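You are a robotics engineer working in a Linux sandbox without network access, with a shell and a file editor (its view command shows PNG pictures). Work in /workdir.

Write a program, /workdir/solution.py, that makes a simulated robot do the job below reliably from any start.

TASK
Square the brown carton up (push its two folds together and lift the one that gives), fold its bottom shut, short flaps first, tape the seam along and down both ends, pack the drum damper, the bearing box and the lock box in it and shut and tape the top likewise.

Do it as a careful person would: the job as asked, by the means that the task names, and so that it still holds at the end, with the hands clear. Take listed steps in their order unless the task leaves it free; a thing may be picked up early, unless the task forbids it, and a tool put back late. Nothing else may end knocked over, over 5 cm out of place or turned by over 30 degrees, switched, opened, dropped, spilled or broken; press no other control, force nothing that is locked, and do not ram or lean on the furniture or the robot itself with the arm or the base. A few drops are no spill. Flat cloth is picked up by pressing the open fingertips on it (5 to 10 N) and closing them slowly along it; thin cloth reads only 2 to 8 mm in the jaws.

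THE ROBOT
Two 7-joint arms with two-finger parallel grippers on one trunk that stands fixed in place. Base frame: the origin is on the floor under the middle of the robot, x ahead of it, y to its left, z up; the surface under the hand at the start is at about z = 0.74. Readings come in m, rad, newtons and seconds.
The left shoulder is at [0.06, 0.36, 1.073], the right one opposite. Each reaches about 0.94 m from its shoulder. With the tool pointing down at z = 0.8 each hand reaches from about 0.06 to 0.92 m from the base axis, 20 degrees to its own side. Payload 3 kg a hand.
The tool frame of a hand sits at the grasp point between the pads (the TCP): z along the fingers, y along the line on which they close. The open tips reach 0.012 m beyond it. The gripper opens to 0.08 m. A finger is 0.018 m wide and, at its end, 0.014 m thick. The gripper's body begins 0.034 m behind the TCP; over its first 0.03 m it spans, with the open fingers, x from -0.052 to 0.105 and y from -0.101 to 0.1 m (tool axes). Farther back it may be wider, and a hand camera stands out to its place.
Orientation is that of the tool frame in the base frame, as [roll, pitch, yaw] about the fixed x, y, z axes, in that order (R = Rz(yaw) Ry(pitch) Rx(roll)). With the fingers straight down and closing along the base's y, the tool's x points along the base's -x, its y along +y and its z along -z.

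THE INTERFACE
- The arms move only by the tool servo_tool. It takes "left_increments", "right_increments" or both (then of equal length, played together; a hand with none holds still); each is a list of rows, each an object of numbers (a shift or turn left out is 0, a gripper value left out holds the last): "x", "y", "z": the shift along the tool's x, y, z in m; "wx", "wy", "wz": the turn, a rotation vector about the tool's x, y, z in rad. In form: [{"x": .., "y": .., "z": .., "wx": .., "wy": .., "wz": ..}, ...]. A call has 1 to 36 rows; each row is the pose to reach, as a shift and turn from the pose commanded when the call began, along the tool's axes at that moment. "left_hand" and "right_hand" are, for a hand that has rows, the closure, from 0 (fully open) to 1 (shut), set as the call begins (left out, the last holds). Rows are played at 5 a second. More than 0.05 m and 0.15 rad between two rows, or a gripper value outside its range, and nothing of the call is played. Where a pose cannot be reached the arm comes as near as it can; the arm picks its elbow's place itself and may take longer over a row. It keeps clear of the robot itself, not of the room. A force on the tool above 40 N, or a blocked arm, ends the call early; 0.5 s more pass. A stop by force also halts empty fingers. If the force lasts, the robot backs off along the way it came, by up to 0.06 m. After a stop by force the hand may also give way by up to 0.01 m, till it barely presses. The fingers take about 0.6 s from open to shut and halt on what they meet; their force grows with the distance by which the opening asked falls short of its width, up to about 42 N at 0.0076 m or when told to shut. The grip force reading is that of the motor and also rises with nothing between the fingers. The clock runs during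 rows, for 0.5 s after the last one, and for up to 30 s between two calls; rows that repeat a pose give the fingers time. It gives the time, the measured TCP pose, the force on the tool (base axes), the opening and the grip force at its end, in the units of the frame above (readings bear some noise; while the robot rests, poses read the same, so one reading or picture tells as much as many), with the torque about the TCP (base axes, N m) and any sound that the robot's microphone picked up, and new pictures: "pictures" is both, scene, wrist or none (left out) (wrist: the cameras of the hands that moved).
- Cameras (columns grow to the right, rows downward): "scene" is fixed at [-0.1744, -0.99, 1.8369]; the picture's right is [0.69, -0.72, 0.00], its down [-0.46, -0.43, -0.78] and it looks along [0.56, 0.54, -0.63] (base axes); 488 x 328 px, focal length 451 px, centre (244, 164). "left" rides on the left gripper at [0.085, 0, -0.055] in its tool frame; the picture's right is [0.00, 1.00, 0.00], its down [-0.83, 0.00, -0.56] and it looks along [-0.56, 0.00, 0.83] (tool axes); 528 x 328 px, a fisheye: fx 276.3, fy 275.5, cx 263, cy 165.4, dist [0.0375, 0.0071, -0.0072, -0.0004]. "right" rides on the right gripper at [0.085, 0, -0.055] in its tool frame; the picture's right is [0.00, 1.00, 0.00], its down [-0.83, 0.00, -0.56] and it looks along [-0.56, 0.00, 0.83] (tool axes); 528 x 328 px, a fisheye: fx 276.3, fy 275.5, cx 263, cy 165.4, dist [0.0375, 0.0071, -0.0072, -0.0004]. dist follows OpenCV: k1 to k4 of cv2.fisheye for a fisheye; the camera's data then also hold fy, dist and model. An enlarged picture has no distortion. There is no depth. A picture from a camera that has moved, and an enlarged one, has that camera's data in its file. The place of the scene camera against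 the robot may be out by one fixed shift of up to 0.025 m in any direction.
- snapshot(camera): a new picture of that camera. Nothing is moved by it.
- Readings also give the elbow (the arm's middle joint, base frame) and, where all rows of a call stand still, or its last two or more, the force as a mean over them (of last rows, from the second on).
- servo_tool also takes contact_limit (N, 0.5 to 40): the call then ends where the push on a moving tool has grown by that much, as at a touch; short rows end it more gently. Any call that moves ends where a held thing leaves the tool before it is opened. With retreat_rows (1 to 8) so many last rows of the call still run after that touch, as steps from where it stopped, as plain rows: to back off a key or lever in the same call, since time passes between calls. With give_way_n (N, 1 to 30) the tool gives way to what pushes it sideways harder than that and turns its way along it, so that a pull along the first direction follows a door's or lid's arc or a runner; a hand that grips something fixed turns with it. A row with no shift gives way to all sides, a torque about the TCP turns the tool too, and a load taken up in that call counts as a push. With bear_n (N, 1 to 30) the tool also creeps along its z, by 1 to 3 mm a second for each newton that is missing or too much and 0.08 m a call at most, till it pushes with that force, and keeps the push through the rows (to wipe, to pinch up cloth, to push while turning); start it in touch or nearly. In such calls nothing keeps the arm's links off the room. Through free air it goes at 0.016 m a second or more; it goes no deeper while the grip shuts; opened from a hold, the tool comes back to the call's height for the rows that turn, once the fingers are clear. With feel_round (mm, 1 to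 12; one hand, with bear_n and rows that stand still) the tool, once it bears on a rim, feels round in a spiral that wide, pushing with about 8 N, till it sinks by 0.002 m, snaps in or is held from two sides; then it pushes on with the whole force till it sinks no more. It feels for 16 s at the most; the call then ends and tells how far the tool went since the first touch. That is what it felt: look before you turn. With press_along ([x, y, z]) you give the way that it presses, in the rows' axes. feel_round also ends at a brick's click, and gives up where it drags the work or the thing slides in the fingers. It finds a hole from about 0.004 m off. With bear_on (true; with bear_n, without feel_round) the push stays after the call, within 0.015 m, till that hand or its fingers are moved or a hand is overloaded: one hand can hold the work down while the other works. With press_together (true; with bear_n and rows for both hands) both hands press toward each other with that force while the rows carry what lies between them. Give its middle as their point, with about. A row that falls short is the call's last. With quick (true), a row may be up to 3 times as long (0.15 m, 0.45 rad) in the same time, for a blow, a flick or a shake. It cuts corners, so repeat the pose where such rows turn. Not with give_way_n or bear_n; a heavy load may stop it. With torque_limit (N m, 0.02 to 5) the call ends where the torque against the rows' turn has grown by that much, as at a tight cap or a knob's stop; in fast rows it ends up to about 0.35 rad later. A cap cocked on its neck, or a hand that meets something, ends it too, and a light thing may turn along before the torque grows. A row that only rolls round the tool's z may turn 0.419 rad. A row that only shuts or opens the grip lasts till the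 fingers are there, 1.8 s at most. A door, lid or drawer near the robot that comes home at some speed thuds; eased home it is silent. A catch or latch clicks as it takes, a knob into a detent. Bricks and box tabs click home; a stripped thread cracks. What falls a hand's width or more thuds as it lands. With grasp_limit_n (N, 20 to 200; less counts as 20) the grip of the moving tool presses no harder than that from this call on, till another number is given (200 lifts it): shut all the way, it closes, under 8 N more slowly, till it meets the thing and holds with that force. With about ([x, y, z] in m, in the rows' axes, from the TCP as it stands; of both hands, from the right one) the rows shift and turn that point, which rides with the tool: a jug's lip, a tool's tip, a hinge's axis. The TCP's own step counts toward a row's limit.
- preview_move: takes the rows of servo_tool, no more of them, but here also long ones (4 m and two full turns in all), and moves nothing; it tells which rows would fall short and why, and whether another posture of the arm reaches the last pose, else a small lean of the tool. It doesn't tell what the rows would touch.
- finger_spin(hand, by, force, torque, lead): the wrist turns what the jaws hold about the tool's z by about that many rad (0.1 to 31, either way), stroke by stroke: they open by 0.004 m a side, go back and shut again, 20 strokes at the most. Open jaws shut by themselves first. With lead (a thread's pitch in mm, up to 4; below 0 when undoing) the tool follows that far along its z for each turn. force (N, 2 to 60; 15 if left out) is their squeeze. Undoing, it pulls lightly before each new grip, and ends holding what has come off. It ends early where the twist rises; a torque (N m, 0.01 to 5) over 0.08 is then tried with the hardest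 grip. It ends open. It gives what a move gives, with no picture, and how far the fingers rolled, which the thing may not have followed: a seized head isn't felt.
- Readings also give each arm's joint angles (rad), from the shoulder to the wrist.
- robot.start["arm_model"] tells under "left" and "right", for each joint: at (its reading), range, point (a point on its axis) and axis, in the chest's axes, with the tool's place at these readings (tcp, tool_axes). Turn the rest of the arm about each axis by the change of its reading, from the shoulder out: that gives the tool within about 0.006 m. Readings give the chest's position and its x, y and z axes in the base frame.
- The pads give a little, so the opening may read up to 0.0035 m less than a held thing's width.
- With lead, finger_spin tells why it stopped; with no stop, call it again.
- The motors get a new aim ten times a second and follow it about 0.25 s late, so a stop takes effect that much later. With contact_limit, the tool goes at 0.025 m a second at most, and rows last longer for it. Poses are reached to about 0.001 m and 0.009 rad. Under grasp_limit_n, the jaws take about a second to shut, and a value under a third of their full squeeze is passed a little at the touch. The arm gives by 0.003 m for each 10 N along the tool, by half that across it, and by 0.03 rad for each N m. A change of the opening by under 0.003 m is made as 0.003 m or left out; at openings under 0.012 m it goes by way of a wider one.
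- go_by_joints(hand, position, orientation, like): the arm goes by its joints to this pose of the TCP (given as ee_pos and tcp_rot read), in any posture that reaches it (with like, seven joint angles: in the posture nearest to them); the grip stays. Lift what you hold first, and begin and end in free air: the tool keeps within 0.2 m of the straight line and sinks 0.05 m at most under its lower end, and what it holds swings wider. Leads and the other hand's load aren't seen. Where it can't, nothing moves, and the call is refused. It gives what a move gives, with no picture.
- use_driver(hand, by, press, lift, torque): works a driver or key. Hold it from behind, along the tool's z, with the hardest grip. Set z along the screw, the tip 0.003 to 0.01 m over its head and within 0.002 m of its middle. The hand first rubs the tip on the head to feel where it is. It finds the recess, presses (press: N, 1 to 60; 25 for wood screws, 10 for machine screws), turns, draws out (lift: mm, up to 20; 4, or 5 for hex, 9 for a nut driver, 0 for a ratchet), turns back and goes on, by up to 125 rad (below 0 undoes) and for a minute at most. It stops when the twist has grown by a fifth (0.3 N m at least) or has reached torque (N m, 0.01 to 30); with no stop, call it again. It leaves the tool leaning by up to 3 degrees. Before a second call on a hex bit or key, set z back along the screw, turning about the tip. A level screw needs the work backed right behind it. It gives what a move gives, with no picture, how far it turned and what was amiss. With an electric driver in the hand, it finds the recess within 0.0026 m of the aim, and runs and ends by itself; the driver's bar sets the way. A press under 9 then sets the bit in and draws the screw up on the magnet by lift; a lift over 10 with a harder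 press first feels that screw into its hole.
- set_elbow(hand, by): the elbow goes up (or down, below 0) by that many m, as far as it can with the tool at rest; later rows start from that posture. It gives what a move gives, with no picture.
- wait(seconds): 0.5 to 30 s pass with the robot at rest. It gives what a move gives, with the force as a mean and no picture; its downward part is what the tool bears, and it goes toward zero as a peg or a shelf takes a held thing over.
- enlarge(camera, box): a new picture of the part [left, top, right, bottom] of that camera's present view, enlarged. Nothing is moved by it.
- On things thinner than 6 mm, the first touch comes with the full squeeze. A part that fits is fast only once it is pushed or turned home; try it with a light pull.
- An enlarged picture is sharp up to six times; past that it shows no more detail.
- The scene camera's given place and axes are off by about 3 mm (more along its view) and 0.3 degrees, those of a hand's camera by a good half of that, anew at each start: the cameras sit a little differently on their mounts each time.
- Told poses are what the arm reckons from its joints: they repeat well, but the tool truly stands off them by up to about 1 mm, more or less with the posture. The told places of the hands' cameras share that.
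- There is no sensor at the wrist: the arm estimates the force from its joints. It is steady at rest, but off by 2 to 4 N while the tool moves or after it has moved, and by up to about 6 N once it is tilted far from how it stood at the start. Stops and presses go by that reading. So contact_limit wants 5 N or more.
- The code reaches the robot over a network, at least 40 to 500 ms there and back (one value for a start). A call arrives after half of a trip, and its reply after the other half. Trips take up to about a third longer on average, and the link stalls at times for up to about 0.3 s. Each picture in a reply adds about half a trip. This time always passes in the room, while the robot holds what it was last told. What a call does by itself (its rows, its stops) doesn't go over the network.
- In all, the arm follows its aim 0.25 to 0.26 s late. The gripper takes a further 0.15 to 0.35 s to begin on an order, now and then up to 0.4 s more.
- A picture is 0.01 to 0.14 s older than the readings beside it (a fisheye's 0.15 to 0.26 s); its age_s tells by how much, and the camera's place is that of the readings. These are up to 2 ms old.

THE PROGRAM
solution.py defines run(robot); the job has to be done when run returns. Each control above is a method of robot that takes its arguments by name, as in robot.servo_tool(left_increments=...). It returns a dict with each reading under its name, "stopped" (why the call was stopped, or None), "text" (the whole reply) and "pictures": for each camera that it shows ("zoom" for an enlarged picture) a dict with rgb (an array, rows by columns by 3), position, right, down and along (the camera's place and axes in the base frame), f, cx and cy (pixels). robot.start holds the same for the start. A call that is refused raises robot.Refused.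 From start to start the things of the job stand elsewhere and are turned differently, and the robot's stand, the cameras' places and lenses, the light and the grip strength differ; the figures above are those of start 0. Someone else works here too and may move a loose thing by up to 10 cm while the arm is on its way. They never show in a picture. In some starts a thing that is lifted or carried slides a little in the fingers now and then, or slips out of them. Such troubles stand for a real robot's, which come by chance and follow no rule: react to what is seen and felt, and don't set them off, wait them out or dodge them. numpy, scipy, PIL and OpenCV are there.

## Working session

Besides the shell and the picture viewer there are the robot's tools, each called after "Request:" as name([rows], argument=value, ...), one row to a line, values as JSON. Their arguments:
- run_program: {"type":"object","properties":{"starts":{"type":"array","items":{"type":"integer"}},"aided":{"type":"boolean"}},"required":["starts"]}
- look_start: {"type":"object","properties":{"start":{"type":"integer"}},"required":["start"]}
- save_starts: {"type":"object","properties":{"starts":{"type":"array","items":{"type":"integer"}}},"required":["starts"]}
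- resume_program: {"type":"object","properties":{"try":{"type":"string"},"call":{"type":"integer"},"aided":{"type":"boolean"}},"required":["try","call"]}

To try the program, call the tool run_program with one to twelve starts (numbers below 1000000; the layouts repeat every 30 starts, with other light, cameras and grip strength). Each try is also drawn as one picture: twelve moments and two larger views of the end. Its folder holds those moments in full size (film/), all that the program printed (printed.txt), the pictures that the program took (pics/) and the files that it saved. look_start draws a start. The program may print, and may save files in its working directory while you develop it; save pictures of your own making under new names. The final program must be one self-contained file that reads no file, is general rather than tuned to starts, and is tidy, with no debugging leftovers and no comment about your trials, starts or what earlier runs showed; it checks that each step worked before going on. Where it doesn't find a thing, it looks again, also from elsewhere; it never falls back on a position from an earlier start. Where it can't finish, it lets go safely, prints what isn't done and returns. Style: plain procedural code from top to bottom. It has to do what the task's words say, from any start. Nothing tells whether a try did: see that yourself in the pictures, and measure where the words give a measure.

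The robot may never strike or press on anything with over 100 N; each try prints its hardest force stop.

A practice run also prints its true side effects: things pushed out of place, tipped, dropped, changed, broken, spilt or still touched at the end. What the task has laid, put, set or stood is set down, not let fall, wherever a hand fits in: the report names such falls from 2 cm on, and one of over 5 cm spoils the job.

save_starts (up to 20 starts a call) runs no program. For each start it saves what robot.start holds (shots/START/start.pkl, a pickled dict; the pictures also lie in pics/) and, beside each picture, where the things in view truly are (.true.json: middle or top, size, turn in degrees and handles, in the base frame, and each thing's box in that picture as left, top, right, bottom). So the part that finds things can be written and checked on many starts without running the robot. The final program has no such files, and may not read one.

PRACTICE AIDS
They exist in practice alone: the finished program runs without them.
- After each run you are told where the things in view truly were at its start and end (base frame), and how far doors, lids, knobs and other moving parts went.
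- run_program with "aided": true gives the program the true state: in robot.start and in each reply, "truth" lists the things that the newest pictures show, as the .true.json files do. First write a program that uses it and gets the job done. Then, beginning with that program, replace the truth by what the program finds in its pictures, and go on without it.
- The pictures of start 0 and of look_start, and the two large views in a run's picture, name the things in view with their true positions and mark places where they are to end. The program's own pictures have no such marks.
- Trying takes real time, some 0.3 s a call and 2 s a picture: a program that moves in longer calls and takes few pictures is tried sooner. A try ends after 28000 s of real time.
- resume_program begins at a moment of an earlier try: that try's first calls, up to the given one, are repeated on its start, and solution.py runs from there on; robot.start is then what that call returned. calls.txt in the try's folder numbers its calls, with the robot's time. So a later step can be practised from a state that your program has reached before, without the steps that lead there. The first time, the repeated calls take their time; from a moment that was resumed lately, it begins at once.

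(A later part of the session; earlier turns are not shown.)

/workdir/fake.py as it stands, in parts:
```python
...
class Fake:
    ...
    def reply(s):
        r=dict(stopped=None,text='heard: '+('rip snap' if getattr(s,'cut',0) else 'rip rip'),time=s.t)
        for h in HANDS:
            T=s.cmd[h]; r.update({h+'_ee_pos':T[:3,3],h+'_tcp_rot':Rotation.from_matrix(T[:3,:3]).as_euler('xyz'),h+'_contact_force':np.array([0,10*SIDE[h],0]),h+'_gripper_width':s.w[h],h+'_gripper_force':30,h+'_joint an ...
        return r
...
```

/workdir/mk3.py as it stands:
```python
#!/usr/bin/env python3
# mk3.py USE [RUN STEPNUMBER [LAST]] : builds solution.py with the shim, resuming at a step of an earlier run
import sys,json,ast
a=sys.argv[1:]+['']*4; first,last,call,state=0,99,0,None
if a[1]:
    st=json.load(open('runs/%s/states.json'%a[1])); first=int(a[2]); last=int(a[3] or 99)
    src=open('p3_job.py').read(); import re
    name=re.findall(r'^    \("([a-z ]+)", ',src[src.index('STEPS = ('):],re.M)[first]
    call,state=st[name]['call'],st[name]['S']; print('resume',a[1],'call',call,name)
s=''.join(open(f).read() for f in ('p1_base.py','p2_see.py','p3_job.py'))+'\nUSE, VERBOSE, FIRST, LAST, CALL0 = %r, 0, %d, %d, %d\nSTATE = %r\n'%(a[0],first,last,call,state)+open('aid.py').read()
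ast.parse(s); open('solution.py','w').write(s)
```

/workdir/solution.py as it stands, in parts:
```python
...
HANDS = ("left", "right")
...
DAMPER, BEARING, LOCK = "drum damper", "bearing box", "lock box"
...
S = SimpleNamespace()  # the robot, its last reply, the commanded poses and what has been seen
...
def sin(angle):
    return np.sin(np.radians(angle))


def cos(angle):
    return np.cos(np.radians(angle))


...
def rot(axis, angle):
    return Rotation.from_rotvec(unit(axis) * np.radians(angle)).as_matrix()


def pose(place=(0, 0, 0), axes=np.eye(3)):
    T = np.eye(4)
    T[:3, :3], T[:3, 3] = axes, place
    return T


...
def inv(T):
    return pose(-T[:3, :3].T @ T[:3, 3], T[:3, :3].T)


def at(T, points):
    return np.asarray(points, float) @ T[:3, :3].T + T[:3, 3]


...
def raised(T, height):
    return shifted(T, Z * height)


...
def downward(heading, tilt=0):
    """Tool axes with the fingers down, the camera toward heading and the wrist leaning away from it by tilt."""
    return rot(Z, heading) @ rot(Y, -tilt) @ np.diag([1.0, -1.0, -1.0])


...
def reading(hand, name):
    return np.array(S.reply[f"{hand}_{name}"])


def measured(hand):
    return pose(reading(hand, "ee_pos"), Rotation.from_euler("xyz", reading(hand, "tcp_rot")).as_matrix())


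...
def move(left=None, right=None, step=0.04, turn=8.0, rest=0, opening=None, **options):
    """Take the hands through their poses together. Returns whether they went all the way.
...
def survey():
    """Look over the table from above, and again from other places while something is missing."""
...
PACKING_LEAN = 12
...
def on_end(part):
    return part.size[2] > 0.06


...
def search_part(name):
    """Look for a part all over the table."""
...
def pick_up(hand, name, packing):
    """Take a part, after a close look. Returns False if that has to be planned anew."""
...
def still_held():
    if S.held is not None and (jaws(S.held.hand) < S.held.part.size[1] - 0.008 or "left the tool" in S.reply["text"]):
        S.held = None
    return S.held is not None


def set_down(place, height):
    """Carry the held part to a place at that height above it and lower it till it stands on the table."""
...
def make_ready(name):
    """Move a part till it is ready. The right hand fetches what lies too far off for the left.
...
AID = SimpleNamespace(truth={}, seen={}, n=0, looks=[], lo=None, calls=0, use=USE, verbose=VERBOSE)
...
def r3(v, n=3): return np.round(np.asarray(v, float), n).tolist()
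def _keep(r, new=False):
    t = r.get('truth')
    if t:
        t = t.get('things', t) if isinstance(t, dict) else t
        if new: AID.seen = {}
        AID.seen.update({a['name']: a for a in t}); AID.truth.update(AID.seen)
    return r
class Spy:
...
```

Request:
run_program(starts=[29,28,25,23], aided=true)

```text
start 29: the program ran to its end; ended at 939 s after 391 calls; force stops 0; side effects: drum damper was let fall 2 cm into its place; bearing box was let fall 4 cm into its place; lock box was let fall 2 cm into its place; picture: runs/082_start29/film.png
truly, at the start (base frame, m): brown carton middle [0.654, -0.127, 0.742], turned -93.0 degrees; drum damper middle [0.663, 0.052, 0.753], turned -28.0 degrees; brown carton inside top [0.609, -0.124, 0.818], turned -93.0 degrees; bearing box middle [0.642, 0.215, 0.752], turned -55.0 degrees; lock box middle [0.752, 0.196, 0.759], turned -44.0 degrees; brown carton back bottom flap middle [0.557, -0.272, 0.751], turned to 0.0 degrees (shut 90.0, open 0.0); brown carton back wall middle [0.645, -0.277, 0.751], turned to 178.0 degrees (shut 90.0, open 0.0); brown carton right bottom flap middle [0.559, -0.302, 0.744], turned to -0.0 degrees (shut 90.0, open 0.0); brown carton front bottom flap middle [0.565, -0.122, 0.742], turned to 0.0 degrees (shut 90.0, open 0.0); brown carton right wall middle [0.643, -0.307, 0.744], turned to 2.0 degrees (shut 90.0, open 0.0); brown carton left bottom flap middle [0.571, -0.092, 0.748], turned to 0.0 degrees (shut 90.0, open 0.0); brown carton left wall middle [0.656, -0.097, 0.748], turned to 2.0 degrees (shut 90.0, open 0.0); brown carton back top flap middle [0.734, -0.282, 0.751], turned to 0.0 degrees (shut 90.0, open 0.0); brown carton right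 top flap middle [0.728, -0.312, 0.744], turned to -0.0 degrees (shut 90.0, open 0.0); brown carton front top flap middle [0.742, -0.132, 0.742], turned to 0.0 degrees (shut 90.0, open 0.0); brown carton left top flap middle [0.74, -0.102, 0.748], turned to 0.0 degrees (shut 90.0, open 0.0)
truly, at the end (base frame, m): brown carton middle [0.665, -0.004, 0.792], turned -1.0 degrees; brown carton back top flap middle [0.668, -0.119, 0.843], turned to 89.9 degrees (shut 90.0, open 0.0); brown carton front top flap middle [0.664, -0.042, 0.843], turned to 90.1 degrees (shut 90.0, open 0.0); brown carton left top flap middle [0.598, -0.078, 0.839], turned to 89.8 degrees (shut 90.0, open 0.0); brown carton back wall middle [0.667, -0.158, 0.792], turned to 92.3 degrees (shut 90.0, open 0.0); brown carton right top flap middle [0.735, -0.084, 0.839], turned to 89.8 degrees (shut 90.0, open 0.0); brown carton left wall middle [0.559, -0.079, 0.792], turned to 87.7 degrees (shut 90.0, open 0.0); brown carton right wall middle [0.773, -0.083, 0.792], turned to 87.7 degrees (shut 90.0, open 0.0)
truly, parts that move: brown carton back bottom flap turns from 90 (shut) to 0 (open) degrees: 0 at the start, -0.2 to 90.1 on the way, 90 at the end; brown carton back wall turns from 90 (shut) to 0 (open) degrees: 178 at the start, 45.1 to 178 on the way, 92.3 at the end; brown carton right bottom flap turns from 90 (shut) to 0 (open) degrees: -0 at the start, -0 to 117.7 on the way, 89.7 at the end; brown carton front bottom flap turns from 90 (shut) to 0 (open) degrees: 0 at the start, 0 to 90.3 on the way, 90 at the end; brown carton right wall turns from 90 (shut) to 0 (open) degrees: 2 at the start, 2 to 134.9 on the way, 87.7 at the end; brown carton left bottom flap turns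 from 90 (shut) to 0 (open) degrees: 0 at the start, 0 to 116.9 on the way, 89.7 at the end; brown carton left wall turns from 90 (shut) to 0 (open) degrees: 2 at the start, 2 to 134.9 on the way, 87.7 at the end; brown carton back top flap turns from 90 (shut) to 0 (open) degrees: 0 at the start, -132.4 to 90.2 on the way, 89.9 at the end
The carton is packed and taped at the bottom and the top.

start 28: the program ran to its end; ended at 869 s after 423 calls; force stops 0; side effects: drum damper was let fall 3 cm into its place; bearing box was let fall 3 cm into its place; picture: runs/082_start28/film.png
truly, at the start (base frame, m): drum damper middle [0.743, 0.057, 0.753], turned 10.0 degrees; brown carton inside top [0.716, -0.138, 0.818], turned -125.0 degrees; bearing box middle [0.63, 0.192, 0.752], turned -77.0 degrees; lock box middle [0.754, 0.158, 0.759], turned 4.0 degrees; brown carton back bottom flap middle [0.594, -0.236, 0.751], turned to 0.0 degrees (shut 90.0, open 0.0); brown carton right bottom flap middle [0.58, -0.263, 0.744], turned to -0.0 degrees (shut 90.0, open 0.0); brown carton back wall middle [0.667, -0.287, 0.751], turned to 178.0 degrees (shut 90.0, open 0.0); brown carton right wall middle [0.65, -0.312, 0.744], turned to 2.0 degrees (shut 90.0, open 0.0); brown carton front bottom flap middle [0.679, -0.113, 0.742], turned to 0.0 degrees (shut 90.0, open 0.0); brown carton right top flap middle [0.72, -0.36, 0.744], turned to -0.0 degrees (shut 90.0, open 0.0); brown carton back top flap middle [0.74, -0.338, 0.751], turned to 0.0 degrees (shut 90.0, open 0.0); brown carton left bottom flap middle [0.7, -0.091, 0.748], turned to 0.0 degrees (shut 90.0, open 0.0); brown carton left wall middle [0.77, -0.139, 0.748],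 turned to 2.0 degrees (shut 90.0, open 0.0); brown carton front top flap middle [0.826, -0.214, 0.742], turned to 0.0 degrees (shut 90.0, open 0.0); brown carton left top flap middle [0.84, -0.187, 0.748], turned to 0.0 degrees (shut 90.0, open 0.0)
truly, at the end (base frame, m): brown carton middle [0.659, -0.004, 0.792], turned -2.0 degrees; brown carton back top flap middle [0.66, -0.12, 0.843], turned to 89.9 degrees (shut 90.0, open 0.0); brown carton front top flap middle [0.658, -0.043, 0.843], turned to 90.2 degrees (shut 90.0, open 0.0); brown carton left top flap middle [0.59, -0.077, 0.839], turned to 89.8 degrees (shut 90.0, open 0.0); brown carton back wall middle [0.658, -0.158, 0.792], turned to 91.9 degrees (shut 90.0, open 0.0); brown carton right top flap middle [0.727, -0.085, 0.839], turned to 89.9 degrees (shut 90.0, open 0.0); brown carton left wall middle [0.552, -0.077, 0.792], turned to 88.1 degrees (shut 90.0, open 0.0); brown carton right wall middle [0.765, -0.085, 0.792], turned to 88.1 degrees (shut 90.0, open 0.0)
truly, parts that move: brown carton back bottom flap turns from 90 (shut) to 0 (open) degrees: 0 at the start, -0.1 to 90.1 on the way, 90 at the end; brown carton right bottom flap turns from 90 (shut) to 0 (open) degrees: -0 at the start, -0 to 118.2 on the way, 89.7 at the end; brown carton back wall turns from 90 (shut) to 0 (open) degrees: 178 at the start, 45 to 178 on the way, 91.9 at the end; brown carton right wall turns from 90 (shut) to 0 (open) degrees: 2 at the start, 2 to 135 on the way, 88.1 at the end; brown carton front bottom flap turns from 90 (shut) to 0 (open) degrees: 0 at the start, 0 to 90.3 on the way, 90 at the end; brown carton right top flap turns from 90 (shut) to 0 (open) degrees: -0 at the start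, -0 to 90 on the way, 89.9 at the end; brown carton back top flap turns from 90 (shut) to 0 (open) degrees: 0 at the start, -131 to 90.3 on the way, 89.9 at the end; brown carton left bottom flap turns from 90 (shut) to 0 (open) degrees: 0 at the start, 0 to 118.1 on the way, 89.7 at the end
The carton is packed and taped at the bottom and the top.

start 25: the program ran to its end; ended at 972 s after 470 calls; force stops 0; side effects: drum damper was let fall 3 cm into its place; bearing box was let fall 3 cm into its place; picture: runs/082_start25/film.png
truly, at the start (base frame, m): brown carton middle [0.747, -0.152, 0.742], turned -93.0 degrees; drum damper middle [0.789, 0.038, 0.753], turned 11.0 degrees; brown carton inside top [0.702, -0.15, 0.818], turned -93.0 degrees; bearing box middle [0.662, 0.178, 0.752], turned -59.0 degrees; lock box middle [0.779, 0.181, 0.759], turned 2.0 degrees; brown carton back bottom flap middle [0.65, -0.297, 0.751], turned to 0.0 degrees (shut 90.0, open 0.0); brown carton right bottom flap middle [0.653, -0.328, 0.744], turned to -0.0 degrees (shut 90.0, open 0.0); brown carton front bottom flap middle [0.658, -0.148, 0.742], turned to 0.0 degrees (shut 90.0, open 0.0); brown carton back wall middle [0.739, -0.302, 0.751], turned to 178.0 degrees (shut 90.0, open 0.0); brown carton right wall middle [0.737, -0.332, 0.744], turned to 2.0 degrees (shut 90.0, open 0.0); brown carton left bottom flap middle [0.664, -0.118, 0.748], turned to 0.0 degrees (shut 90.0, open 0.0); brown carton left wall middle [0.748, -0.122, 0.748], turned to 2.0 degrees (shut 90.0, open 0.0); brown carton back top flap middle [0.828, -0.307, 0.751], turned to 0.0 degrees (shut 90.0, open 0.0); brown carton right top flap middle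 [0.822, -0.337, 0.744], turned to -0.0 degrees (shut 90.0, open 0.0); red tape gun middle [0.734, -0.588, 0.769], turned 21.0 degrees; brown carton front top flap middle [0.836, -0.157, 0.742], turned to 0.0 degrees (shut 90.0, open 0.0)
truly, at the end (base frame, m): brown carton middle [0.66, -0.002, 0.792], turned -2.0 degrees; brown carton front top flap middle [0.659, -0.041, 0.843], turned to 90.2 degrees (shut 90.0, open 0.0); brown carton back top flap middle [0.662, -0.118, 0.843], turned to 90.0 degrees (shut 90.0, open 0.0); brown carton left top flap middle [0.592, -0.076, 0.839], turned to 89.8 degrees (shut 90.0, open 0.0); brown carton back wall middle [0.661, -0.156, 0.792], turned to 91.9 degrees (shut 90.0, open 0.0); brown carton right top flap middle [0.729, -0.082, 0.839], turned to 89.8 degrees (shut 90.0, open 0.0); brown carton left wall middle [0.554, -0.076, 0.792], turned to 88.1 degrees (shut 90.0, open 0.0); brown carton right wall middle [0.767, -0.082, 0.792], turned to 88.1 degrees (shut 90.0, open 0.0)
truly, parts that move: brown carton back bottom flap turns from 90 (shut) to 0 (open) degrees: 0 at the start, -0.2 to 90.2 on the way, 90 at the end; brown carton right bottom flap turns from 90 (shut) to 0 (open) degrees: -0 at the start, -0 to 117.2 on the way, 89.7 at the end; brown carton front bottom flap turns from 90 (shut) to 0 (open) degrees: 0 at the start, 0 to 90.3 on the way, 90 at the end; brown carton back wall turns from 90 (shut) to 0 (open) degrees: 178 at the start, 45 to 178 on the way, 91.9 at the end; brown carton right wall turns from 90 (shut) to 0 (open) degrees: 2 at the start, 2 to 135 on the way, 88.1 at the end; brown carton left bottom flap turns from 90 (shut) to 0 (open) degrees: 0 at the start, 0 to 120.3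 on the way, 89.7 at the end; brown carton left wall turns from 90 (shut) to 0 (open) degrees: 2 at the start, 2 to 135 on the way, 88.1 at the end; brown carton back top flap turns from 90 (shut) to 0 (open) degrees: 0 at the start, -128.9 to 90.3 on the way, 90 at the end
The carton is packed and taped at the bottom and the top.

start 23: the program ran to its end; ended at 774 s after 392 calls; force stops 0; side effects: drum damper was let fall 3 cm into its place; bearing box was let fall 3 cm into its place; picture: runs/082_start23/film.png
truly, at the start (base frame, m): brown carton middle [0.719, -0.161, 0.742], turned -77.0 degrees; drum damper middle [0.788, 0.081, 0.753], turned -7.0 degrees; brown carton inside top [0.675, -0.171, 0.818], turned -77.0 degrees; bearing box middle [0.594, 0.159, 0.752], turned -74.0 degrees; lock box middle [0.796, 0.227, 0.759], turned -44.0 degrees; brown carton front bottom flap middle [0.632, -0.181, 0.742], turned to 0.0 degrees (shut 90.0, open 0.0); brown carton back bottom flap middle [0.666, -0.327, 0.751], turned to 0.0 degrees (shut 90.0, open 0.0); brown carton left bottom flap middle [0.629, -0.151, 0.748], turned to 0.0 degrees (shut 90.0, open 0.0); brown carton back wall middle [0.753, -0.307, 0.751], turned to 178.0 degrees (shut 90.0, open 0.0); brown carton left wall middle [0.712, -0.131, 0.748], turned to 2.0 degrees (shut 90.0, open 0.0); brown carton left top flap middle [0.794, -0.112, 0.748], turned to 0.0 degrees (shut 90.0, open 0.0); brown carton front top flap middle [0.805, -0.14, 0.742], turned to 0.0 degrees (shut 90.0, open 0.0); brown carton back top flap middle [0.839, -0.286, 0.751], turned to 0.0 degrees (shut 90.0, open 0.0); red tape gun middle [0.762, -0.529, 0.769], turned 34.0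 degrees
truly, at the end (base frame, m): brown carton middle [0.656, -0.007, 0.792], turned -3.0 degrees; brown carton back top flap middle [0.656, -0.122, 0.843], turned to 89.9 degrees (shut 90.0, open 0.0); brown carton front top flap middle [0.654, -0.045, 0.843], turned to 90.2 degrees (shut 90.0, open 0.0); brown carton left top flap middle [0.586, -0.079, 0.839], turned to 89.9 degrees (shut 90.0, open 0.0); brown carton back wall middle [0.654, -0.16, 0.792], turned to 92.5 degrees (shut 90.0, open 0.0); brown carton right top flap middle [0.724, -0.088, 0.839], turned to 89.9 degrees (shut 90.0, open 0.0); brown carton left wall middle [0.548, -0.078, 0.792], turned to 87.5 degrees (shut 90.0, open 0.0); brown carton right wall middle [0.762, -0.089, 0.792], turned to 87.5 degrees (shut 90.0, open 0.0); red tape gun middle [0.759, -0.525, 0.769], turned 35.0 degrees
truly, parts that move: brown carton front bottom flap turns from 90 (shut) to 0 (open) degrees: 0 at the start, 0 to 90.3 on the way, 90 at the end; brown carton back bottom flap turns from 90 (shut) to 0 (open) degrees: 0 at the start, -0.2 to 90.2 on the way, 90 at the end; brown carton left bottom flap turns from 90 (shut) to 0 (open) degrees: 0 at the start, 0 to 117.6 on the way, 89.7 at the end; brown carton back wall turns from 90 (shut) to 0 (open) degrees: 178 at the start, 45 to 178 on the way, 92.5 at the end; brown carton left wall turns from 90 (shut) to 0 (open) degrees: 2 at the start, 2 to 135 on the way, 87.5 at the end; brown carton left top flap turns from 90 (shut) to 0 (open) degrees: 0 at the start, 0 to 90 on the way, 89.9 at the end; brown carton front top flap turns from 90 (shut) to 0 (open) degrees: 0 at the start, -131.5 to 90.3 on the way, 90.2 at the end; brown carton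 back top flap turns from 90 (shut) to 0 (open) degrees: 0 at the start, -131.8 to 90.3 on the way, 89.9 at the end
The carton is packed and taped at the bottom and the top.
```

```bash
cd /workdir && cp final_v2.py solution.py; grep "  ! " runs/082*/seen.txt | cut -c1-170; for s in 29 28 25 23; do echo "== $s"; grep -E "pick_up|set_jaws|lower_into" runs/082_start$s/moves.txt | grep -A2 -E "set_jaws.* l .*w0.0(4[6-9]|5[0-7])" | grep -E "set_jaws|lower_into" | cut -c1-150 | tail -8; grep "part .* \(lock\|bearing\)" runs/082_start$s/seen.txt | tail -5 | cut -c1-130; grep -m1 ingrip runs/082_start$s/seen.txt; done
```

```text
runs/082_start28/seen.txt:  ! #39 ['set_down:766', 'make_ready:793'] stopped in row 7 (left hand): the held thing left the tool; the commanded pose is now the measured on
runs/082_start28/seen.txt:  ! #53 ['set_down:766', 'make_ready:793'] stopped in row 8 (left hand): the held thing left the tool; the commanded pose is now the measured on
runs/082_start28/seen.txt:  ! #205 ['put_gun_back:1282', 'tape_seam:1474'] stopped in row 7 (right hand): the held thing left the tool; the commanded pose is now the meas
runs/082_start29/seen.txt:  ! #262 ['lower_into_carton:1164', 'pack:1181'] stopped in row 4 (left hand): the held thing left the tool; the commanded pose is now the measu
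== 29
#243 t577 set_jaws:224 l [0.6607, 0.229, 0.7593] F[0.0, -2.0, 2.0] w0.0559
#244 t582 lower_into_carton:1164 l [0.7163, -0.0712, 0.873] F[0.0, 1.0, 0.0] w0.0559
#245 t586 lower_into_carton:1166 l [0.7163, -0.0714, 0.8159] F[1.0, 0.0, 6.0] w0.0559
#261 t616 set_jaws:224 l [0.6873, 0.3988, 0.7707] F[0.0, 0.0, 2.0] w0.0492
#262 t618 lower_into_carton:1164 l [0.6874, 0.3982, 0.8684] F[-1.0, 0.0, 1.0] w0.0392 stopped in row 4 (left hand): the held thing left the tool; the 
#283 t658 set_jaws:224 l [0.6769, 0.3948, 0.7707] F[-0.0, 0.0, 1.0] w0.0492
#284 t665 lower_into_carton:1164 l [0.6054, -0.0664, 0.8733] F[-1.0, 1.0, -0.0] w0.0492
#285 t668 lower_into_carton:1166 l [0.6051, -0.0664, 0.815] F[-1.0, 1.0, 6.0] w0.0492
   part #21 lock box true [0.752, 0.196] 136 err [0.8, -1.1] mm -1.0 deg
   part #240 bearing box true [0.642, 0.215] 125 err [1.1, 0.5] mm 0.6 deg
   part #258 lock box true [0.728, 0.4] 1 err [-0.9, -1.0] mm -0.4 deg
   part #276 lock box true [0.718, 0.398] -178 err [1.4, -2.7] mm 0.5 deg
   part #280 lock box true [0.718, 0.398] 2 err [-1.2, -0.9] mm 0.8 deg
     ingrip #119 [0.0, -0.0, 1.0] mm grip 23
== 28
#70 t142 set_jaws:224 l [0.7199, 0.4003, 0.7591] F[1.0, 1.0, 0.0] w0.0777
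#127 t254 set_jaws:224 r [0.7225, -0.0805, 0.981] F[0.0, -0.0, 1.0] w0.0031
#296 t593 set_jaws:224 l [0.698, 0.4015, 0.7587] F[-0.0, -0.0, 1.0] w0.0559
#297 t601 lower_into_carton:1164 l [0.7094, -0.0678, 0.8724] F[-1.0, 1.0, -1.0] w0.0559
#298 t602 lower_into_carton:1164 l [0.7092, -0.068, 0.8728] F[-1.0, -0.0, -2.0] w0.0559
#315 t631 set_jaws:224 l [0.7104, 0.2339, 0.771] F[-2.0, 1.0, 0.0] w0.0486
#316 t636 lower_into_carton:1164 l [0.599, -0.0624, 0.8718] F[0.0, -1.0, -2.0] w0.0486
#317 t640 lower_into_carton:1166 l [0.5999, -0.0622, 0.8143] F[-1.0, 2.0, 2.0] w0.0486
   part #49 lock box true [0.761, 0.153] -2 err [-0.9, 0.2] mm -0.5 deg
   part #59 lock box true [0.75, 0.23] -2 err [2.0, -0.4] mm -3.0 deg
   part #63 bearing box true [0.63, 0.192] 13 err [-1.8, 0.7] mm -0.5 deg
   part #293 bearing box true [0.722, 0.401] 1 err [-1.7, 0.6] mm 0.3 deg
   part #312 lock box true [0.75, 0.23] -2 err [-0.6, 1.8] mm -1.1 deg
     ingrip #160 [-2.0, 0.0, -2.0] mm grip 40
== 25
#41 t76 set_jaws:224 l [0.7203, 0.2215, 0.7647] F[0.0, -1.0, 1.0] w0.0720
#97 t188 set_jaws:224 r [0.7193, -0.0795, 0.9805] F[-2.0, 1.0, 2.0] w0.0034
#342 t695 set_jaws:224 l [0.6974, 0.4003, 0.759] F[1.0, -1.0, 1.0] w0.0560
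#343 t703 lower_into_carton:1164 l [0.711, -0.0669, 0.8708] F[-1.0, 0.0, -1.0] w0.0560
#344 t704 lower_into_carton:1164 l [0.7107, -0.0668, 0.8709] F[0.0, 0.0, -2.0] w0.0560
#361 t732 set_jaws:224 l [0.6811, 0.2232, 0.7719] F[2.0, 0.0, 2.0] w0.0493
#362 t738 lower_into_carton:1164 l [0.6004, -0.061, 0.8731] F[-1.0, 0.0, -2.0] w0.0493
#363 t741 lower_into_carton:1166 l [0.6003, -0.0603, 0.8146] F[2.0, 4.0, 5.0] w0.0493
   part #5 lock box true [0.779, 0.181] 2 err [-1.2, 0.9] mm 3.0 deg
   part #21 bearing box true [0.662, 0.178] 31 err [-0.2, 0.8] mm 0.3 deg
   part #34 lock box true [0.779, 0.181] 2 err [-0.4, 0.9] mm 0.5 deg
   part #339 bearing box true [0.72, 0.4] 0 err [-0.7, 0.2] mm 0.3 deg
   part #358 lock box true [0.72, 0.221] 0 err [0.0, 0.7] mm 0.0 deg
     ingrip #130 [1.0, 1.0, -1.0] mm grip 22
== 23
#39 t77 set_jaws:224 l [0.8099, 0.251, 0.7651] F[0.0, 1.0, 1.0] w0.0720
#96 t186 set_jaws:224 r [0.7221, -0.0835, 0.9807] F[-1.0, -1.0, -2.0] w0.0034
#268 t513 set_jaws:224 l [0.6336, 0.2327, 0.759] F[-1.0, -1.0, -1.0] w0.0559
#269 t518 lower_into_carton:1164 l [0.7046, -0.0749, 0.8732] F[0.0, 1.0, -1.0] w0.0559
#270 t522 lower_into_carton:1166 l [0.7054, -0.075, 0.8163] F[2.0, 2.0, 5.0] w0.0559
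#286 t544 set_jaws:224 l [0.7718, 0.2486, 0.7714] F[1.0, -0.0, -1.0] w0.0491
#287 t551 lower_into_carton:1164 l [0.5961, -0.0663, 0.8725] F[-0.0, -0.0, -2.0] w0.0491
#288 t554 lower_into_carton:1166 l [0.597, -0.0666, 0.8147] F[-0.0, 2.0, 5.0] w0.0491
   part #32 lock box true [0.796, 0.227] 136 err [1.1, 1.0] mm -1.0 deg
   part #252 bearing box true [0.661, 0.25] 0 err [0.1, -1.1] mm 0.0 deg
   part #261 bearing box true [0.611, 0.231] -86 err [2.1, 0.0] mm 0.4 deg
   part #265 bearing box true [0.611, 0.231] 4 err [0.8, 0.5] mm 0.4 deg
   part #283 lock box true [0.81, 0.251] 1 err [-1.5, -1.0] mm 0.5 deg
     ingrip #132 [4.0, 1.0, -1.0] mm grip 25
```

```bash
cd /workdir && cat mkx.py; cat > x6.py <<'EOF'

def experiment():
    global grips
    real = grips
    survey()
    make_ready(LOCK)
    place = S.parts[LOCK].pose
    for k in range(15):
        inset, down = ((0.006, 0.007), (0.010, 0.009), (0.013, 0.011))[k % 3]
        def grips(part, packing):
            if not packing or on_end(part): return real(part, packing)
            length, width, height = part.size
            back, up = length / 2 - inset, height - down
            tilt = next((a for a in range(10, 42) if (length / 2 + back) * sin(a) + up * cos(a) > 0.063), 44) - PACKING_LEAN
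            return [pose(axes=rot(Z, heading)) @ pose([-back, 0, up], downward(0, tilt)) for heading in (0, 180)]
        make_ready(LOCK)
        if not pick_up('left', LOCK, True):
            print(k, 'no pick'); continue
        part = S.held.part
        ok = move(raised(S.aim['left'], 0.12), step=0.03, rest=3)
        text = S.reply['stopped']
        if still_held():
            t = S.robot.snapshot(camera='left').get('truth'); t = t.get('things', t) if isinstance(t, dict) else t
            g = {a['name']: a for a in t}.get(LOCK)
            c = g and r3((at(S.held.grip @ inv(measured('left')), g['centre']) - Z * part.size[2] / 2) * 1000, 0)
            print(k, inset, 'held', c, g and g['tilt'], 'grip %.0f' % reading('left', 'gripper_force'))
            set_down(part.pose, 0.03)
        else:
            print(k, inset, 'LOST', text[:22]); search_part(LOCK)
def run(robot):
    AID.log = open('moves.txt', 'w'); AID.seelog = open('seen.txt', 'w'); _keep(robot.start); robot = Spy(robot); AID.step = 'x'
    S.robot, S.reply, S.sounds, S.carton, S.held, S.gun_in_hand = robot, robot.start, [], None, None, False
    S.aim = {hand: measured(hand) for hand in HANDS}
    experiment()
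EOF
python3 mk3.py all && cat x6.py >> solution.py && python3 -m py_compile solution.py && grep -v "ingrip\|carton #" runs/082_start25/seen.txt | cut -c1-110 | sed -n 8,45p
```

```text
#!/usr/bin/env python3
# mkx.py USE RUN STEP file.py : resume at a step and run experiment() from file.py in place of the steps
import sys,subprocess
subprocess.run(['python3','mk3.py',*sys.argv[1:4]])
s=open('solution.py').read()
s+='\n'+open(sys.argv[4]).read()+'\nSTEPS = STEPS[:FIRST] + (("experiment", experiment),)\n'
open('solution.py','w').write(s)
   part #9 drum damper true [0.789, 0.038] 11 err [-2.1, -0.3] mm 0.3 deg
   part #21 bearing box true [0.662, 0.178] 31 err [-0.2, 0.8] mm 0.3 deg
   part #34 lock box true [0.779, 0.181] 2 err [-0.4, 0.9] mm 0.5 deg
== squaring the carton up #42 t77
   flat #47 true [0.743, -0.227] -3 err [0.1, -3.2] mm 0.5 deg
   flat #57 true [0.656, -0.152] 0 err [0.5, 0.4] mm -0.3 deg
== standing it bottom up #74 t144
== folding the bottom shut #85 t164
== taping the bottom #121 t243
   gun #125 None | ([0.732, -0.588], 21)
   gun #181 true [0.735, -0.587] 21 err [-1.9, 0.2] mm 0.7 deg
   tape #198 False ###########................. ###############............. 
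   gun #214 None | ([0.734, -0.587], 21)
   gun #269 true [0.736, -0.586] 21 err [-0.5, 0.4] mm 1.0 deg
   tape #286 True ################............ ###############............. 
== turning the carton upright #286 t590
== spreading the top flaps #308 t629
== packing the drum damper #317 t645
   part #321 drum damper true [0.722, 0.31] 0 err [-1.7, -0.1] mm 0.6 deg
   inside #335 drum damper True ([0.002, -0.036, -0.082], -11.0, 0) seen True
== packing the bearing box #335 t682
   part #339 bearing box true [0.72, 0.4] 0 err [-0.7, 0.2] mm 0.3 deg
   inside #354 bearing box True ([0.062, 0.012, -0.084], 90.0, 0) seen True
== packing the lock box #354 t718
   part #358 lock box true [0.72, 0.221] 0 err [0.0, 0.7] mm 0.0 deg
   inside #372 lock box True ([-0.037, 0.016, -0.077], -1.0, 0) seen True
== folding the top shut #372 t751
== taping the top #393 t815
   gun #396 None | ([0.734, -0.586], 22)
   gun #453 true [0.739, -0.585] 22 err [-0.9, 0.8] mm 0.6 deg
   tape #470 True .##########################. ##########################.. 
```

Request:
run_program(starts=[29,25,23], aided=true)

```text
start 29: the program ran to its end; ended at 440 s after 217 calls; force stops 0; side effects: none; picture: runs/083_start29/film.png
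truly, at the start (base frame, m): brown carton middle [0.654, -0.127, 0.742], turned -93.0 degrees; drum damper middle [0.663, 0.052, 0.753], turned -28.0 degrees; brown carton inside top [0.609, -0.124, 0.818], turned -93.0 degrees; bearing box middle [0.642, 0.215, 0.752], turned -55.0 degrees; lock box middle [0.752, 0.196, 0.759], turned -44.0 degrees; brown carton back bottom flap middle [0.557, -0.272, 0.751], turned to 0.0 degrees (shut 90.0, open 0.0); brown carton back wall middle [0.645, -0.277, 0.751], turned to 178.0 degrees (shut 90.0, open 0.0); brown carton right bottom flap middle [0.559, -0.302, 0.744], turned to -0.0 degrees (shut 90.0, open 0.0); brown carton front bottom flap middle [0.565, -0.122, 0.742], turned to 0.0 degrees (shut 90.0, open 0.0); brown carton right wall middle [0.643, -0.307, 0.744], turned to 2.0 degrees (shut 90.0, open 0.0); brown carton left bottom flap middle [0.571, -0.092, 0.748], turned to 0.0 degrees (shut 90.0, open 0.0); brown carton left wall middle [0.656, -0.097, 0.748], turned to 2.0 degrees (shut 90.0, open 0.0); brown carton back top flap middle [0.734, -0.282, 0.751], turned to 0.0 degrees (shut 90.0, open 0.0); brown carton right top flap middle [0.728, -0.312, 0.744], turned to -0.0 degrees (shut 90.0, open 0.0); brown carton front top flap middle [0.742, -0.132, 0.742], turned to 0.0 degrees (shut 90.0, open 0.0); brown carton left top flap middle [0.74, -0.102, 0.748], turned to 0.0 degrees (shut 90.0, open 0.0)
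truly, at the end (base frame, m): brown carton middle [0.654, -0.127, 0.742], turned -93.0 degrees; drum damper middle [0.663, 0.052, 0.753], turned -28.0 degrees; brown carton inside top [0.609, -0.124, 0.818], turned -93.0 degrees; bearing box middle [0.642, 0.215, 0.752], turned -55.0 degrees; lock box middle [0.749, 0.295, 0.759], turned -171.0 degrees; brown carton back wall middle [0.645, -0.277, 0.751], turned to 178.0 degrees (shut 90.0, open 0.0); brown carton back bottom flap middle [0.557, -0.272, 0.751], turned to 0.0 degrees (shut 90.0, open 0.0); brown carton right wall middle [0.643, -0.307, 0.744], turned to 2.0 degrees (shut 90.0, open 0.0); brown carton right bottom flap middle [0.559, -0.302, 0.744], turned to -0.0 degrees (shut 90.0, open 0.0); brown carton back top flap middle [0.734, -0.282, 0.751], turned to 0.0 degrees (shut 90.0, open 0.0); brown carton right top flap middle [0.728, -0.312, 0.744], turned to -0.0 degrees (shut 90.0, open 0.0); brown carton front bottom flap middle [0.565, -0.122, 0.742], turned to 0.0 degrees (shut 90.0, open 0.0); brown carton left wall middle [0.656, -0.097, 0.748], turned to 2.0 degrees (shut 90.0, open 0.0); brown carton left bottom flap middle [0.571, -0.092, 0.748], turned to 0.0 degrees (shut 90.0, open 0.0); brown carton front top flap middle [0.742, -0.132, 0.742], turned to 0.0 degrees (shut 90.0, open 0.0); brown carton left top flap middle [0.74, -0.102, 0.748], turned to 0.0 degrees (shut 90.0, open 0.0)
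truly, parts that move: brown carton back bottom flap turns from 90 (shut) to 0 (open) degrees: 0 at the start, 0 to 0 on the way, 0 at the end; brown carton back wall turns from 90 (shut) to 0 (open) degrees: 178 at the start, 178 to 178 on the way, 178 at the end; brown carton right bottom flap turns from 90 (shut) to 0 (open) degrees: -0 at the start, -0 to -0 on the way, -0 at the end; brown carton front bottom flap turns from 90 (shut) to 0 (open) degrees: 0 at the start, 0 to 0 on the way, 0 at the end; brown carton right wall turns from 90 (shut) to 0 (open) degrees: 2 at the start, 2 to 2 on the way, 2 at the end; brown carton left bottom flap turns from 90 (shut) to 0 (open) degrees: 0 at the start, 0 to 0 on the way, 0 at the end; brown carton left wall turns from 90 (shut) to 0 (open) degrees: 2 at the start, 2 to 2 on the way, 2 at the end; brown carton back top flap turns from 90 (shut) to 0 (open) degrees: 0 at the start, 0 to 0 on the way, 0 at the end
0 0.006 held [1.0, 0.0, -0.0] 0 grip 22
1 0.01 held [1.0, 1.0, -0.0] 0 grip 22
2 0.013 held [0.0, 1.0, -0.0] 0 grip 22
3 0.006 held [0.0, 1.0, -1.0] 0 grip 22
4 0.01 held [0.0, 1.0, -1.0] 0 grip 22
5 0.013 held [2.0, 1.0, -0.0] 0 grip 22
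6 0.006 held [3.0, -0.0, 0.0] 0 grip 22
7 0.01 LOST stopped in row 4 (left
8 0.013 LOST stopped in row 4 (left
9 0.006 held [1.0, 0.0, -0.0] 0 grip 22
10 0.01 held [2.0, 2.0, 0.0] 0 grip 22
11 0.013 held [2.0, 0.0, -0.0] 0 grip 22
12 0.006 LOST stopped in row 4 (left
13 0.01 held [2.0, 0.0, -1.0] 0 grip 22
14 0.013 held [1.0, 1.0, -0.0] 0 grip 22

start 25: the program ran to its end; ended at 362 s after 227 calls; force stops 0; side effects: none; picture: runs/083_start25/film.png
truly, at the start (base frame, m): brown carton middle [0.747, -0.152, 0.742], turned -93.0 degrees; drum damper middle [0.789, 0.038, 0.753], turned 11.0 degrees; brown carton inside top [0.702, -0.15, 0.818], turned -93.0 degrees; bearing box middle [0.662, 0.178, 0.752], turned -59.0 degrees; lock box middle [0.779, 0.181, 0.759], turned 2.0 degrees; brown carton back bottom flap middle [0.65, -0.297, 0.751], turned to 0.0 degrees (shut 90.0, open 0.0); brown carton right bottom flap middle [0.653, -0.328, 0.744], turned to -0.0 degrees (shut 90.0, open 0.0); brown carton front bottom flap middle [0.658, -0.148, 0.742], turned to 0.0 degrees (shut 90.0, open 0.0); brown carton back wall middle [0.739, -0.302, 0.751], turned to 178.0 degrees (shut 90.0, open 0.0); brown carton right wall middle [0.737, -0.332, 0.744], turned to 2.0 degrees (shut 90.0, open 0.0); brown carton left bottom flap middle [0.664, -0.118, 0.748], turned to 0.0 degrees (shut 90.0, open 0.0); brown carton left wall middle [0.748, -0.122, 0.748], turned to 2.0 degrees (shut 90.0, open 0.0); brown carton back top flap middle [0.828, -0.307, 0.751], turned to 0.0 degrees (shut 90.0, open 0.0); brown carton right top flap middle [0.822, -0.337, 0.744], turned to -0.0 degrees (shut 90.0, open 0.0); red tape gun middle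 [0.734, -0.588, 0.769], turned 21.0 degrees; brown carton front top flap middle [0.836, -0.157, 0.742], turned to 0.0 degrees (shut 90.0, open 0.0)
truly, at the end (base frame, m): brown carton middle [0.747, -0.152, 0.742], turned -93.0 degrees; drum damper middle [0.789, 0.038, 0.753], turned 11.0 degrees; brown carton inside top [0.702, -0.15, 0.818], turned -93.0 degrees; bearing box middle [0.662, 0.178, 0.752], turned -59.0 degrees; lock box middle [0.725, 0.313, 0.759], turned -1.0 degrees; brown carton right bottom flap middle [0.653, -0.328, 0.744], turned to -0.0 degrees (shut 90.0, open 0.0); brown carton back bottom flap middle [0.65, -0.297, 0.751], turned to 0.0 degrees (shut 90.0, open 0.0); red tape gun middle [0.734, -0.588, 0.769], turned 21.0 degrees; brown carton right wall middle [0.737, -0.332, 0.744], turned to 2.0 degrees (shut 90.0, open 0.0); brown carton back wall middle [0.739, -0.302, 0.751], turned to 178.0 degrees (shut 90.0, open 0.0); brown carton right top flap middle [0.822, -0.337, 0.744], turned to -0.0 degrees (shut 90.0, open 0.0); brown carton back top flap middle [0.828, -0.307, 0.751], turned to 0.0 degrees (shut 90.0, open 0.0)
truly, parts that move: brown carton back bottom flap turns from 90 (shut) to 0 (open) degrees: 0 at the start, 0 to 0 on the way, 0 at the end; brown carton right bottom flap turns from 90 (shut) to 0 (open) degrees: -0 at the start, -0 to -0 on the way, -0 at the end; brown carton front bottom flap turns from 90 (shut) to 0 (open) degrees: 0 at the start, 0 to 0 on the way, 0 at the end; brown carton back wall turns from 90 (shut) to 0 (open) degrees: 178 at the start, 178 to 178 on the way, 178 at the end; brown carton right wall turns from 90 (shut) to 0 (open) degrees: 2 at the start, 2 to 2 on the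 way, 2 at the end; brown carton left bottom flap turns from 90 (shut) to 0 (open) degrees: 0 at the start, 0 to 0 on the way, 0 at the end; brown carton left wall turns from 90 (shut) to 0 (open) degrees: 2 at the start, 2 to 2 on the way, 2 at the end; brown carton back top flap turns from 90 (shut) to 0 (open) degrees: 0 at the start, 0 to 0 on the way, 0 at the end
0 0.006 held [0.0, -0.0, 0.0] 0 grip 22
1 0.01 held [1.0, -0.0, -0.0] 0 grip 22
2 0.013 held [0.0, -0.0, 1.0] 0 grip 22
3 0.006 held [0.0, 0.0, -1.0] 0 grip 22
4 0.01 held [1.0, 1.0, -0.0] 0 grip 22
5 0.013 held [2.0, -1.0, -0.0] 0 grip 22
6 0.006 held [0.0, 0.0, -0.0] 0 grip 22
7 0.01 held [-0.0, -1.0, 0.0] 0 grip 22
8 0.013 held [1.0, -0.0, -0.0] 0 grip 22
9 0.006 held [0.0, -0.0, 0.0] 0 grip 22
10 0.01 held [-0.0, -0.0, -0.0] 0 grip 22
11 0.013 held [1.0, 0.0, 0.0] 0 grip 22
12 0.006 held [-0.0, -0.0, 1.0] 0 grip 22
13 0.01 held [2.0, -0.0, 0.0] 0 grip 22
14 0.013 held [-1.0, -1.0, -1.0] 0 grip 22

start 23: the program ran to its end; ended at 337 s after 213 calls; force stops 0; side effects: none; picture: runs/083_start23/film.png
truly, at the start (base frame, m): brown carton middle [0.719, -0.161, 0.742], turned -77.0 degrees; drum damper middle [0.788, 0.081, 0.753], turned -7.0 degrees; brown carton inside top [0.675, -0.171, 0.818], turned -77.0 degrees; bearing box middle [0.594, 0.159, 0.752], turned -74.0 degrees; lock box middle [0.796, 0.227, 0.759], turned -44.0 degrees; brown carton front bottom flap middle [0.632, -0.181, 0.742], turned to 0.0 degrees (shut 90.0, open 0.0); brown carton back bottom flap middle [0.666, -0.327, 0.751], turned to 0.0 degrees (shut 90.0, open 0.0); brown carton left bottom flap middle [0.629, -0.151, 0.748], turned to 0.0 degrees (shut 90.0, open 0.0);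 brown carton back wall middle [0.753, -0.307, 0.751], turned to 178.0 degrees (shut 90.0, open 0.0); brown carton left wall middle [0.712, -0.131, 0.748], turned to 2.0 degrees (shut 90.0, open 0.0); brown carton left top flap middle [0.794, -0.112, 0.748], turned to 0.0 degrees (shut 90.0, open 0.0); brown carton front top flap middle [0.805, -0.14, 0.742], turned to 0.0 degrees (shut 90.0, open 0.0); brown carton back top flap middle [0.839, -0.286, 0.751], turned to 0.0 degrees (shut 90.0, open 0.0); red tape gun middle [0.762, -0.529, 0.769], turned 34.0 degrees
truly, at the end (base frame, m): brown carton middle [0.719, -0.161, 0.742], turned -77.0 degrees; drum damper middle [0.788, 0.081, 0.753], turned -7.0 degrees; brown carton inside top [0.675, -0.171, 0.818], turned -77.0 degrees; bearing box middle [0.594, 0.159, 0.752], turned -74.0 degrees; lock box middle [0.77, 0.336, 0.759], turned -175.0 degrees; brown carton back bottom flap middle [0.666, -0.327, 0.751], turned to 0.0 degrees (shut 90.0, open 0.0); brown carton front bottom flap middle [0.632, -0.181, 0.742], turned to 0.0 degrees (shut 90.0, open 0.0); brown carton left bottom flap middle [0.629, -0.151, 0.748], turned to 0.0 degrees (shut 90.0, open 0.0); brown carton back wall middle [0.753, -0.307, 0.751], turned to 178.0 degrees (shut 90.0, open 0.0); brown carton left wall middle [0.712, -0.131, 0.748], turned to 2.0 degrees (shut 90.0, open 0.0); brown carton back top flap middle [0.839, -0.286, 0.751], turned to 0.0 degrees (shut 90.0, open 0.0); brown carton left top flap middle [0.794, -0.112, 0.748], turned to 0.0 degrees (shut 90.0, open 0.0); brown carton front top flap middle [0.805, -0.14, 0.742], turned to 0.0 degrees (shut 90.0, open 0.0); red tape gun middle [0.762, -0.529, 0.769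], turned 34.0 degrees
truly, parts that move: brown carton front bottom flap turns from 90 (shut) to 0 (open) degrees: 0 at the start, 0 to 0 on the way, 0 at the end; brown carton back bottom flap turns from 90 (shut) to 0 (open) degrees: 0 at the start, 0 to 0 on the way, 0 at the end; brown carton left bottom flap turns from 90 (shut) to 0 (open) degrees: 0 at the start, 0 to 0 on the way, 0 at the end; brown carton back wall turns from 90 (shut) to 0 (open) degrees: 178 at the start, 178 to 178 on the way, 178 at the end; brown carton left wall turns from 90 (shut) to 0 (open) degrees: 2 at the start, 2 to 2 on the way, 2 at the end; brown carton left top flap turns from 90 (shut) to 0 (open) degrees: 0 at the start, 0 to 0 on the way, 0 at the end; brown carton front top flap turns from 90 (shut) to 0 (open) degrees: 0 at the start, 0 to 0 on the way, 0 at the end; brown carton back top flap turns from 90 (shut) to 0 (open) degrees: 0 at the start, 0 to 0 on the way, 0 at the end
0 no pick
1 0.01 held [-2.0, 0.0, -0.0] 0 grip 24
2 0.013 held [-2.0, 0.0, -0.0] 0 grip 24
3 0.006 held [-2.0, 0.0, -1.0] 0 grip 25
4 0.01 held [-2.0, 0.0, -0.0] 0 grip 24
5 0.013 held [-2.0, 0.0, -1.0] 0 grip 24
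6 0.006 held [-1.0, 0.0, -1.0] 0 grip 25
7 0.01 held [-1.0, 1.0, -1.0] 0 grip 25
8 0.013 held [-0.0, -0.0, -1.0] 0 grip 25
9 0.006 held [-1.0, 0.0, -0.0] 0 grip 25
10 0.01 held [-2.0, 0.0, -1.0] 0 grip 25
11 0.013 held [-1.0, 0.0, -1.0] 0 grip 25
12 0.006 held [0.0, 1.0, -0.0] 0 grip 25
13 0.01 held [-1.0, 1.0, -0.0] 0 grip 25
14 0.013 held [-1.0, 1.0, -0.0] 0 grip 25
```

```bash
cd /workdir && cp final_v2.py solution.py && cmp solution.py runs/081_start20/solution.py && echo same
```

```text
same
```

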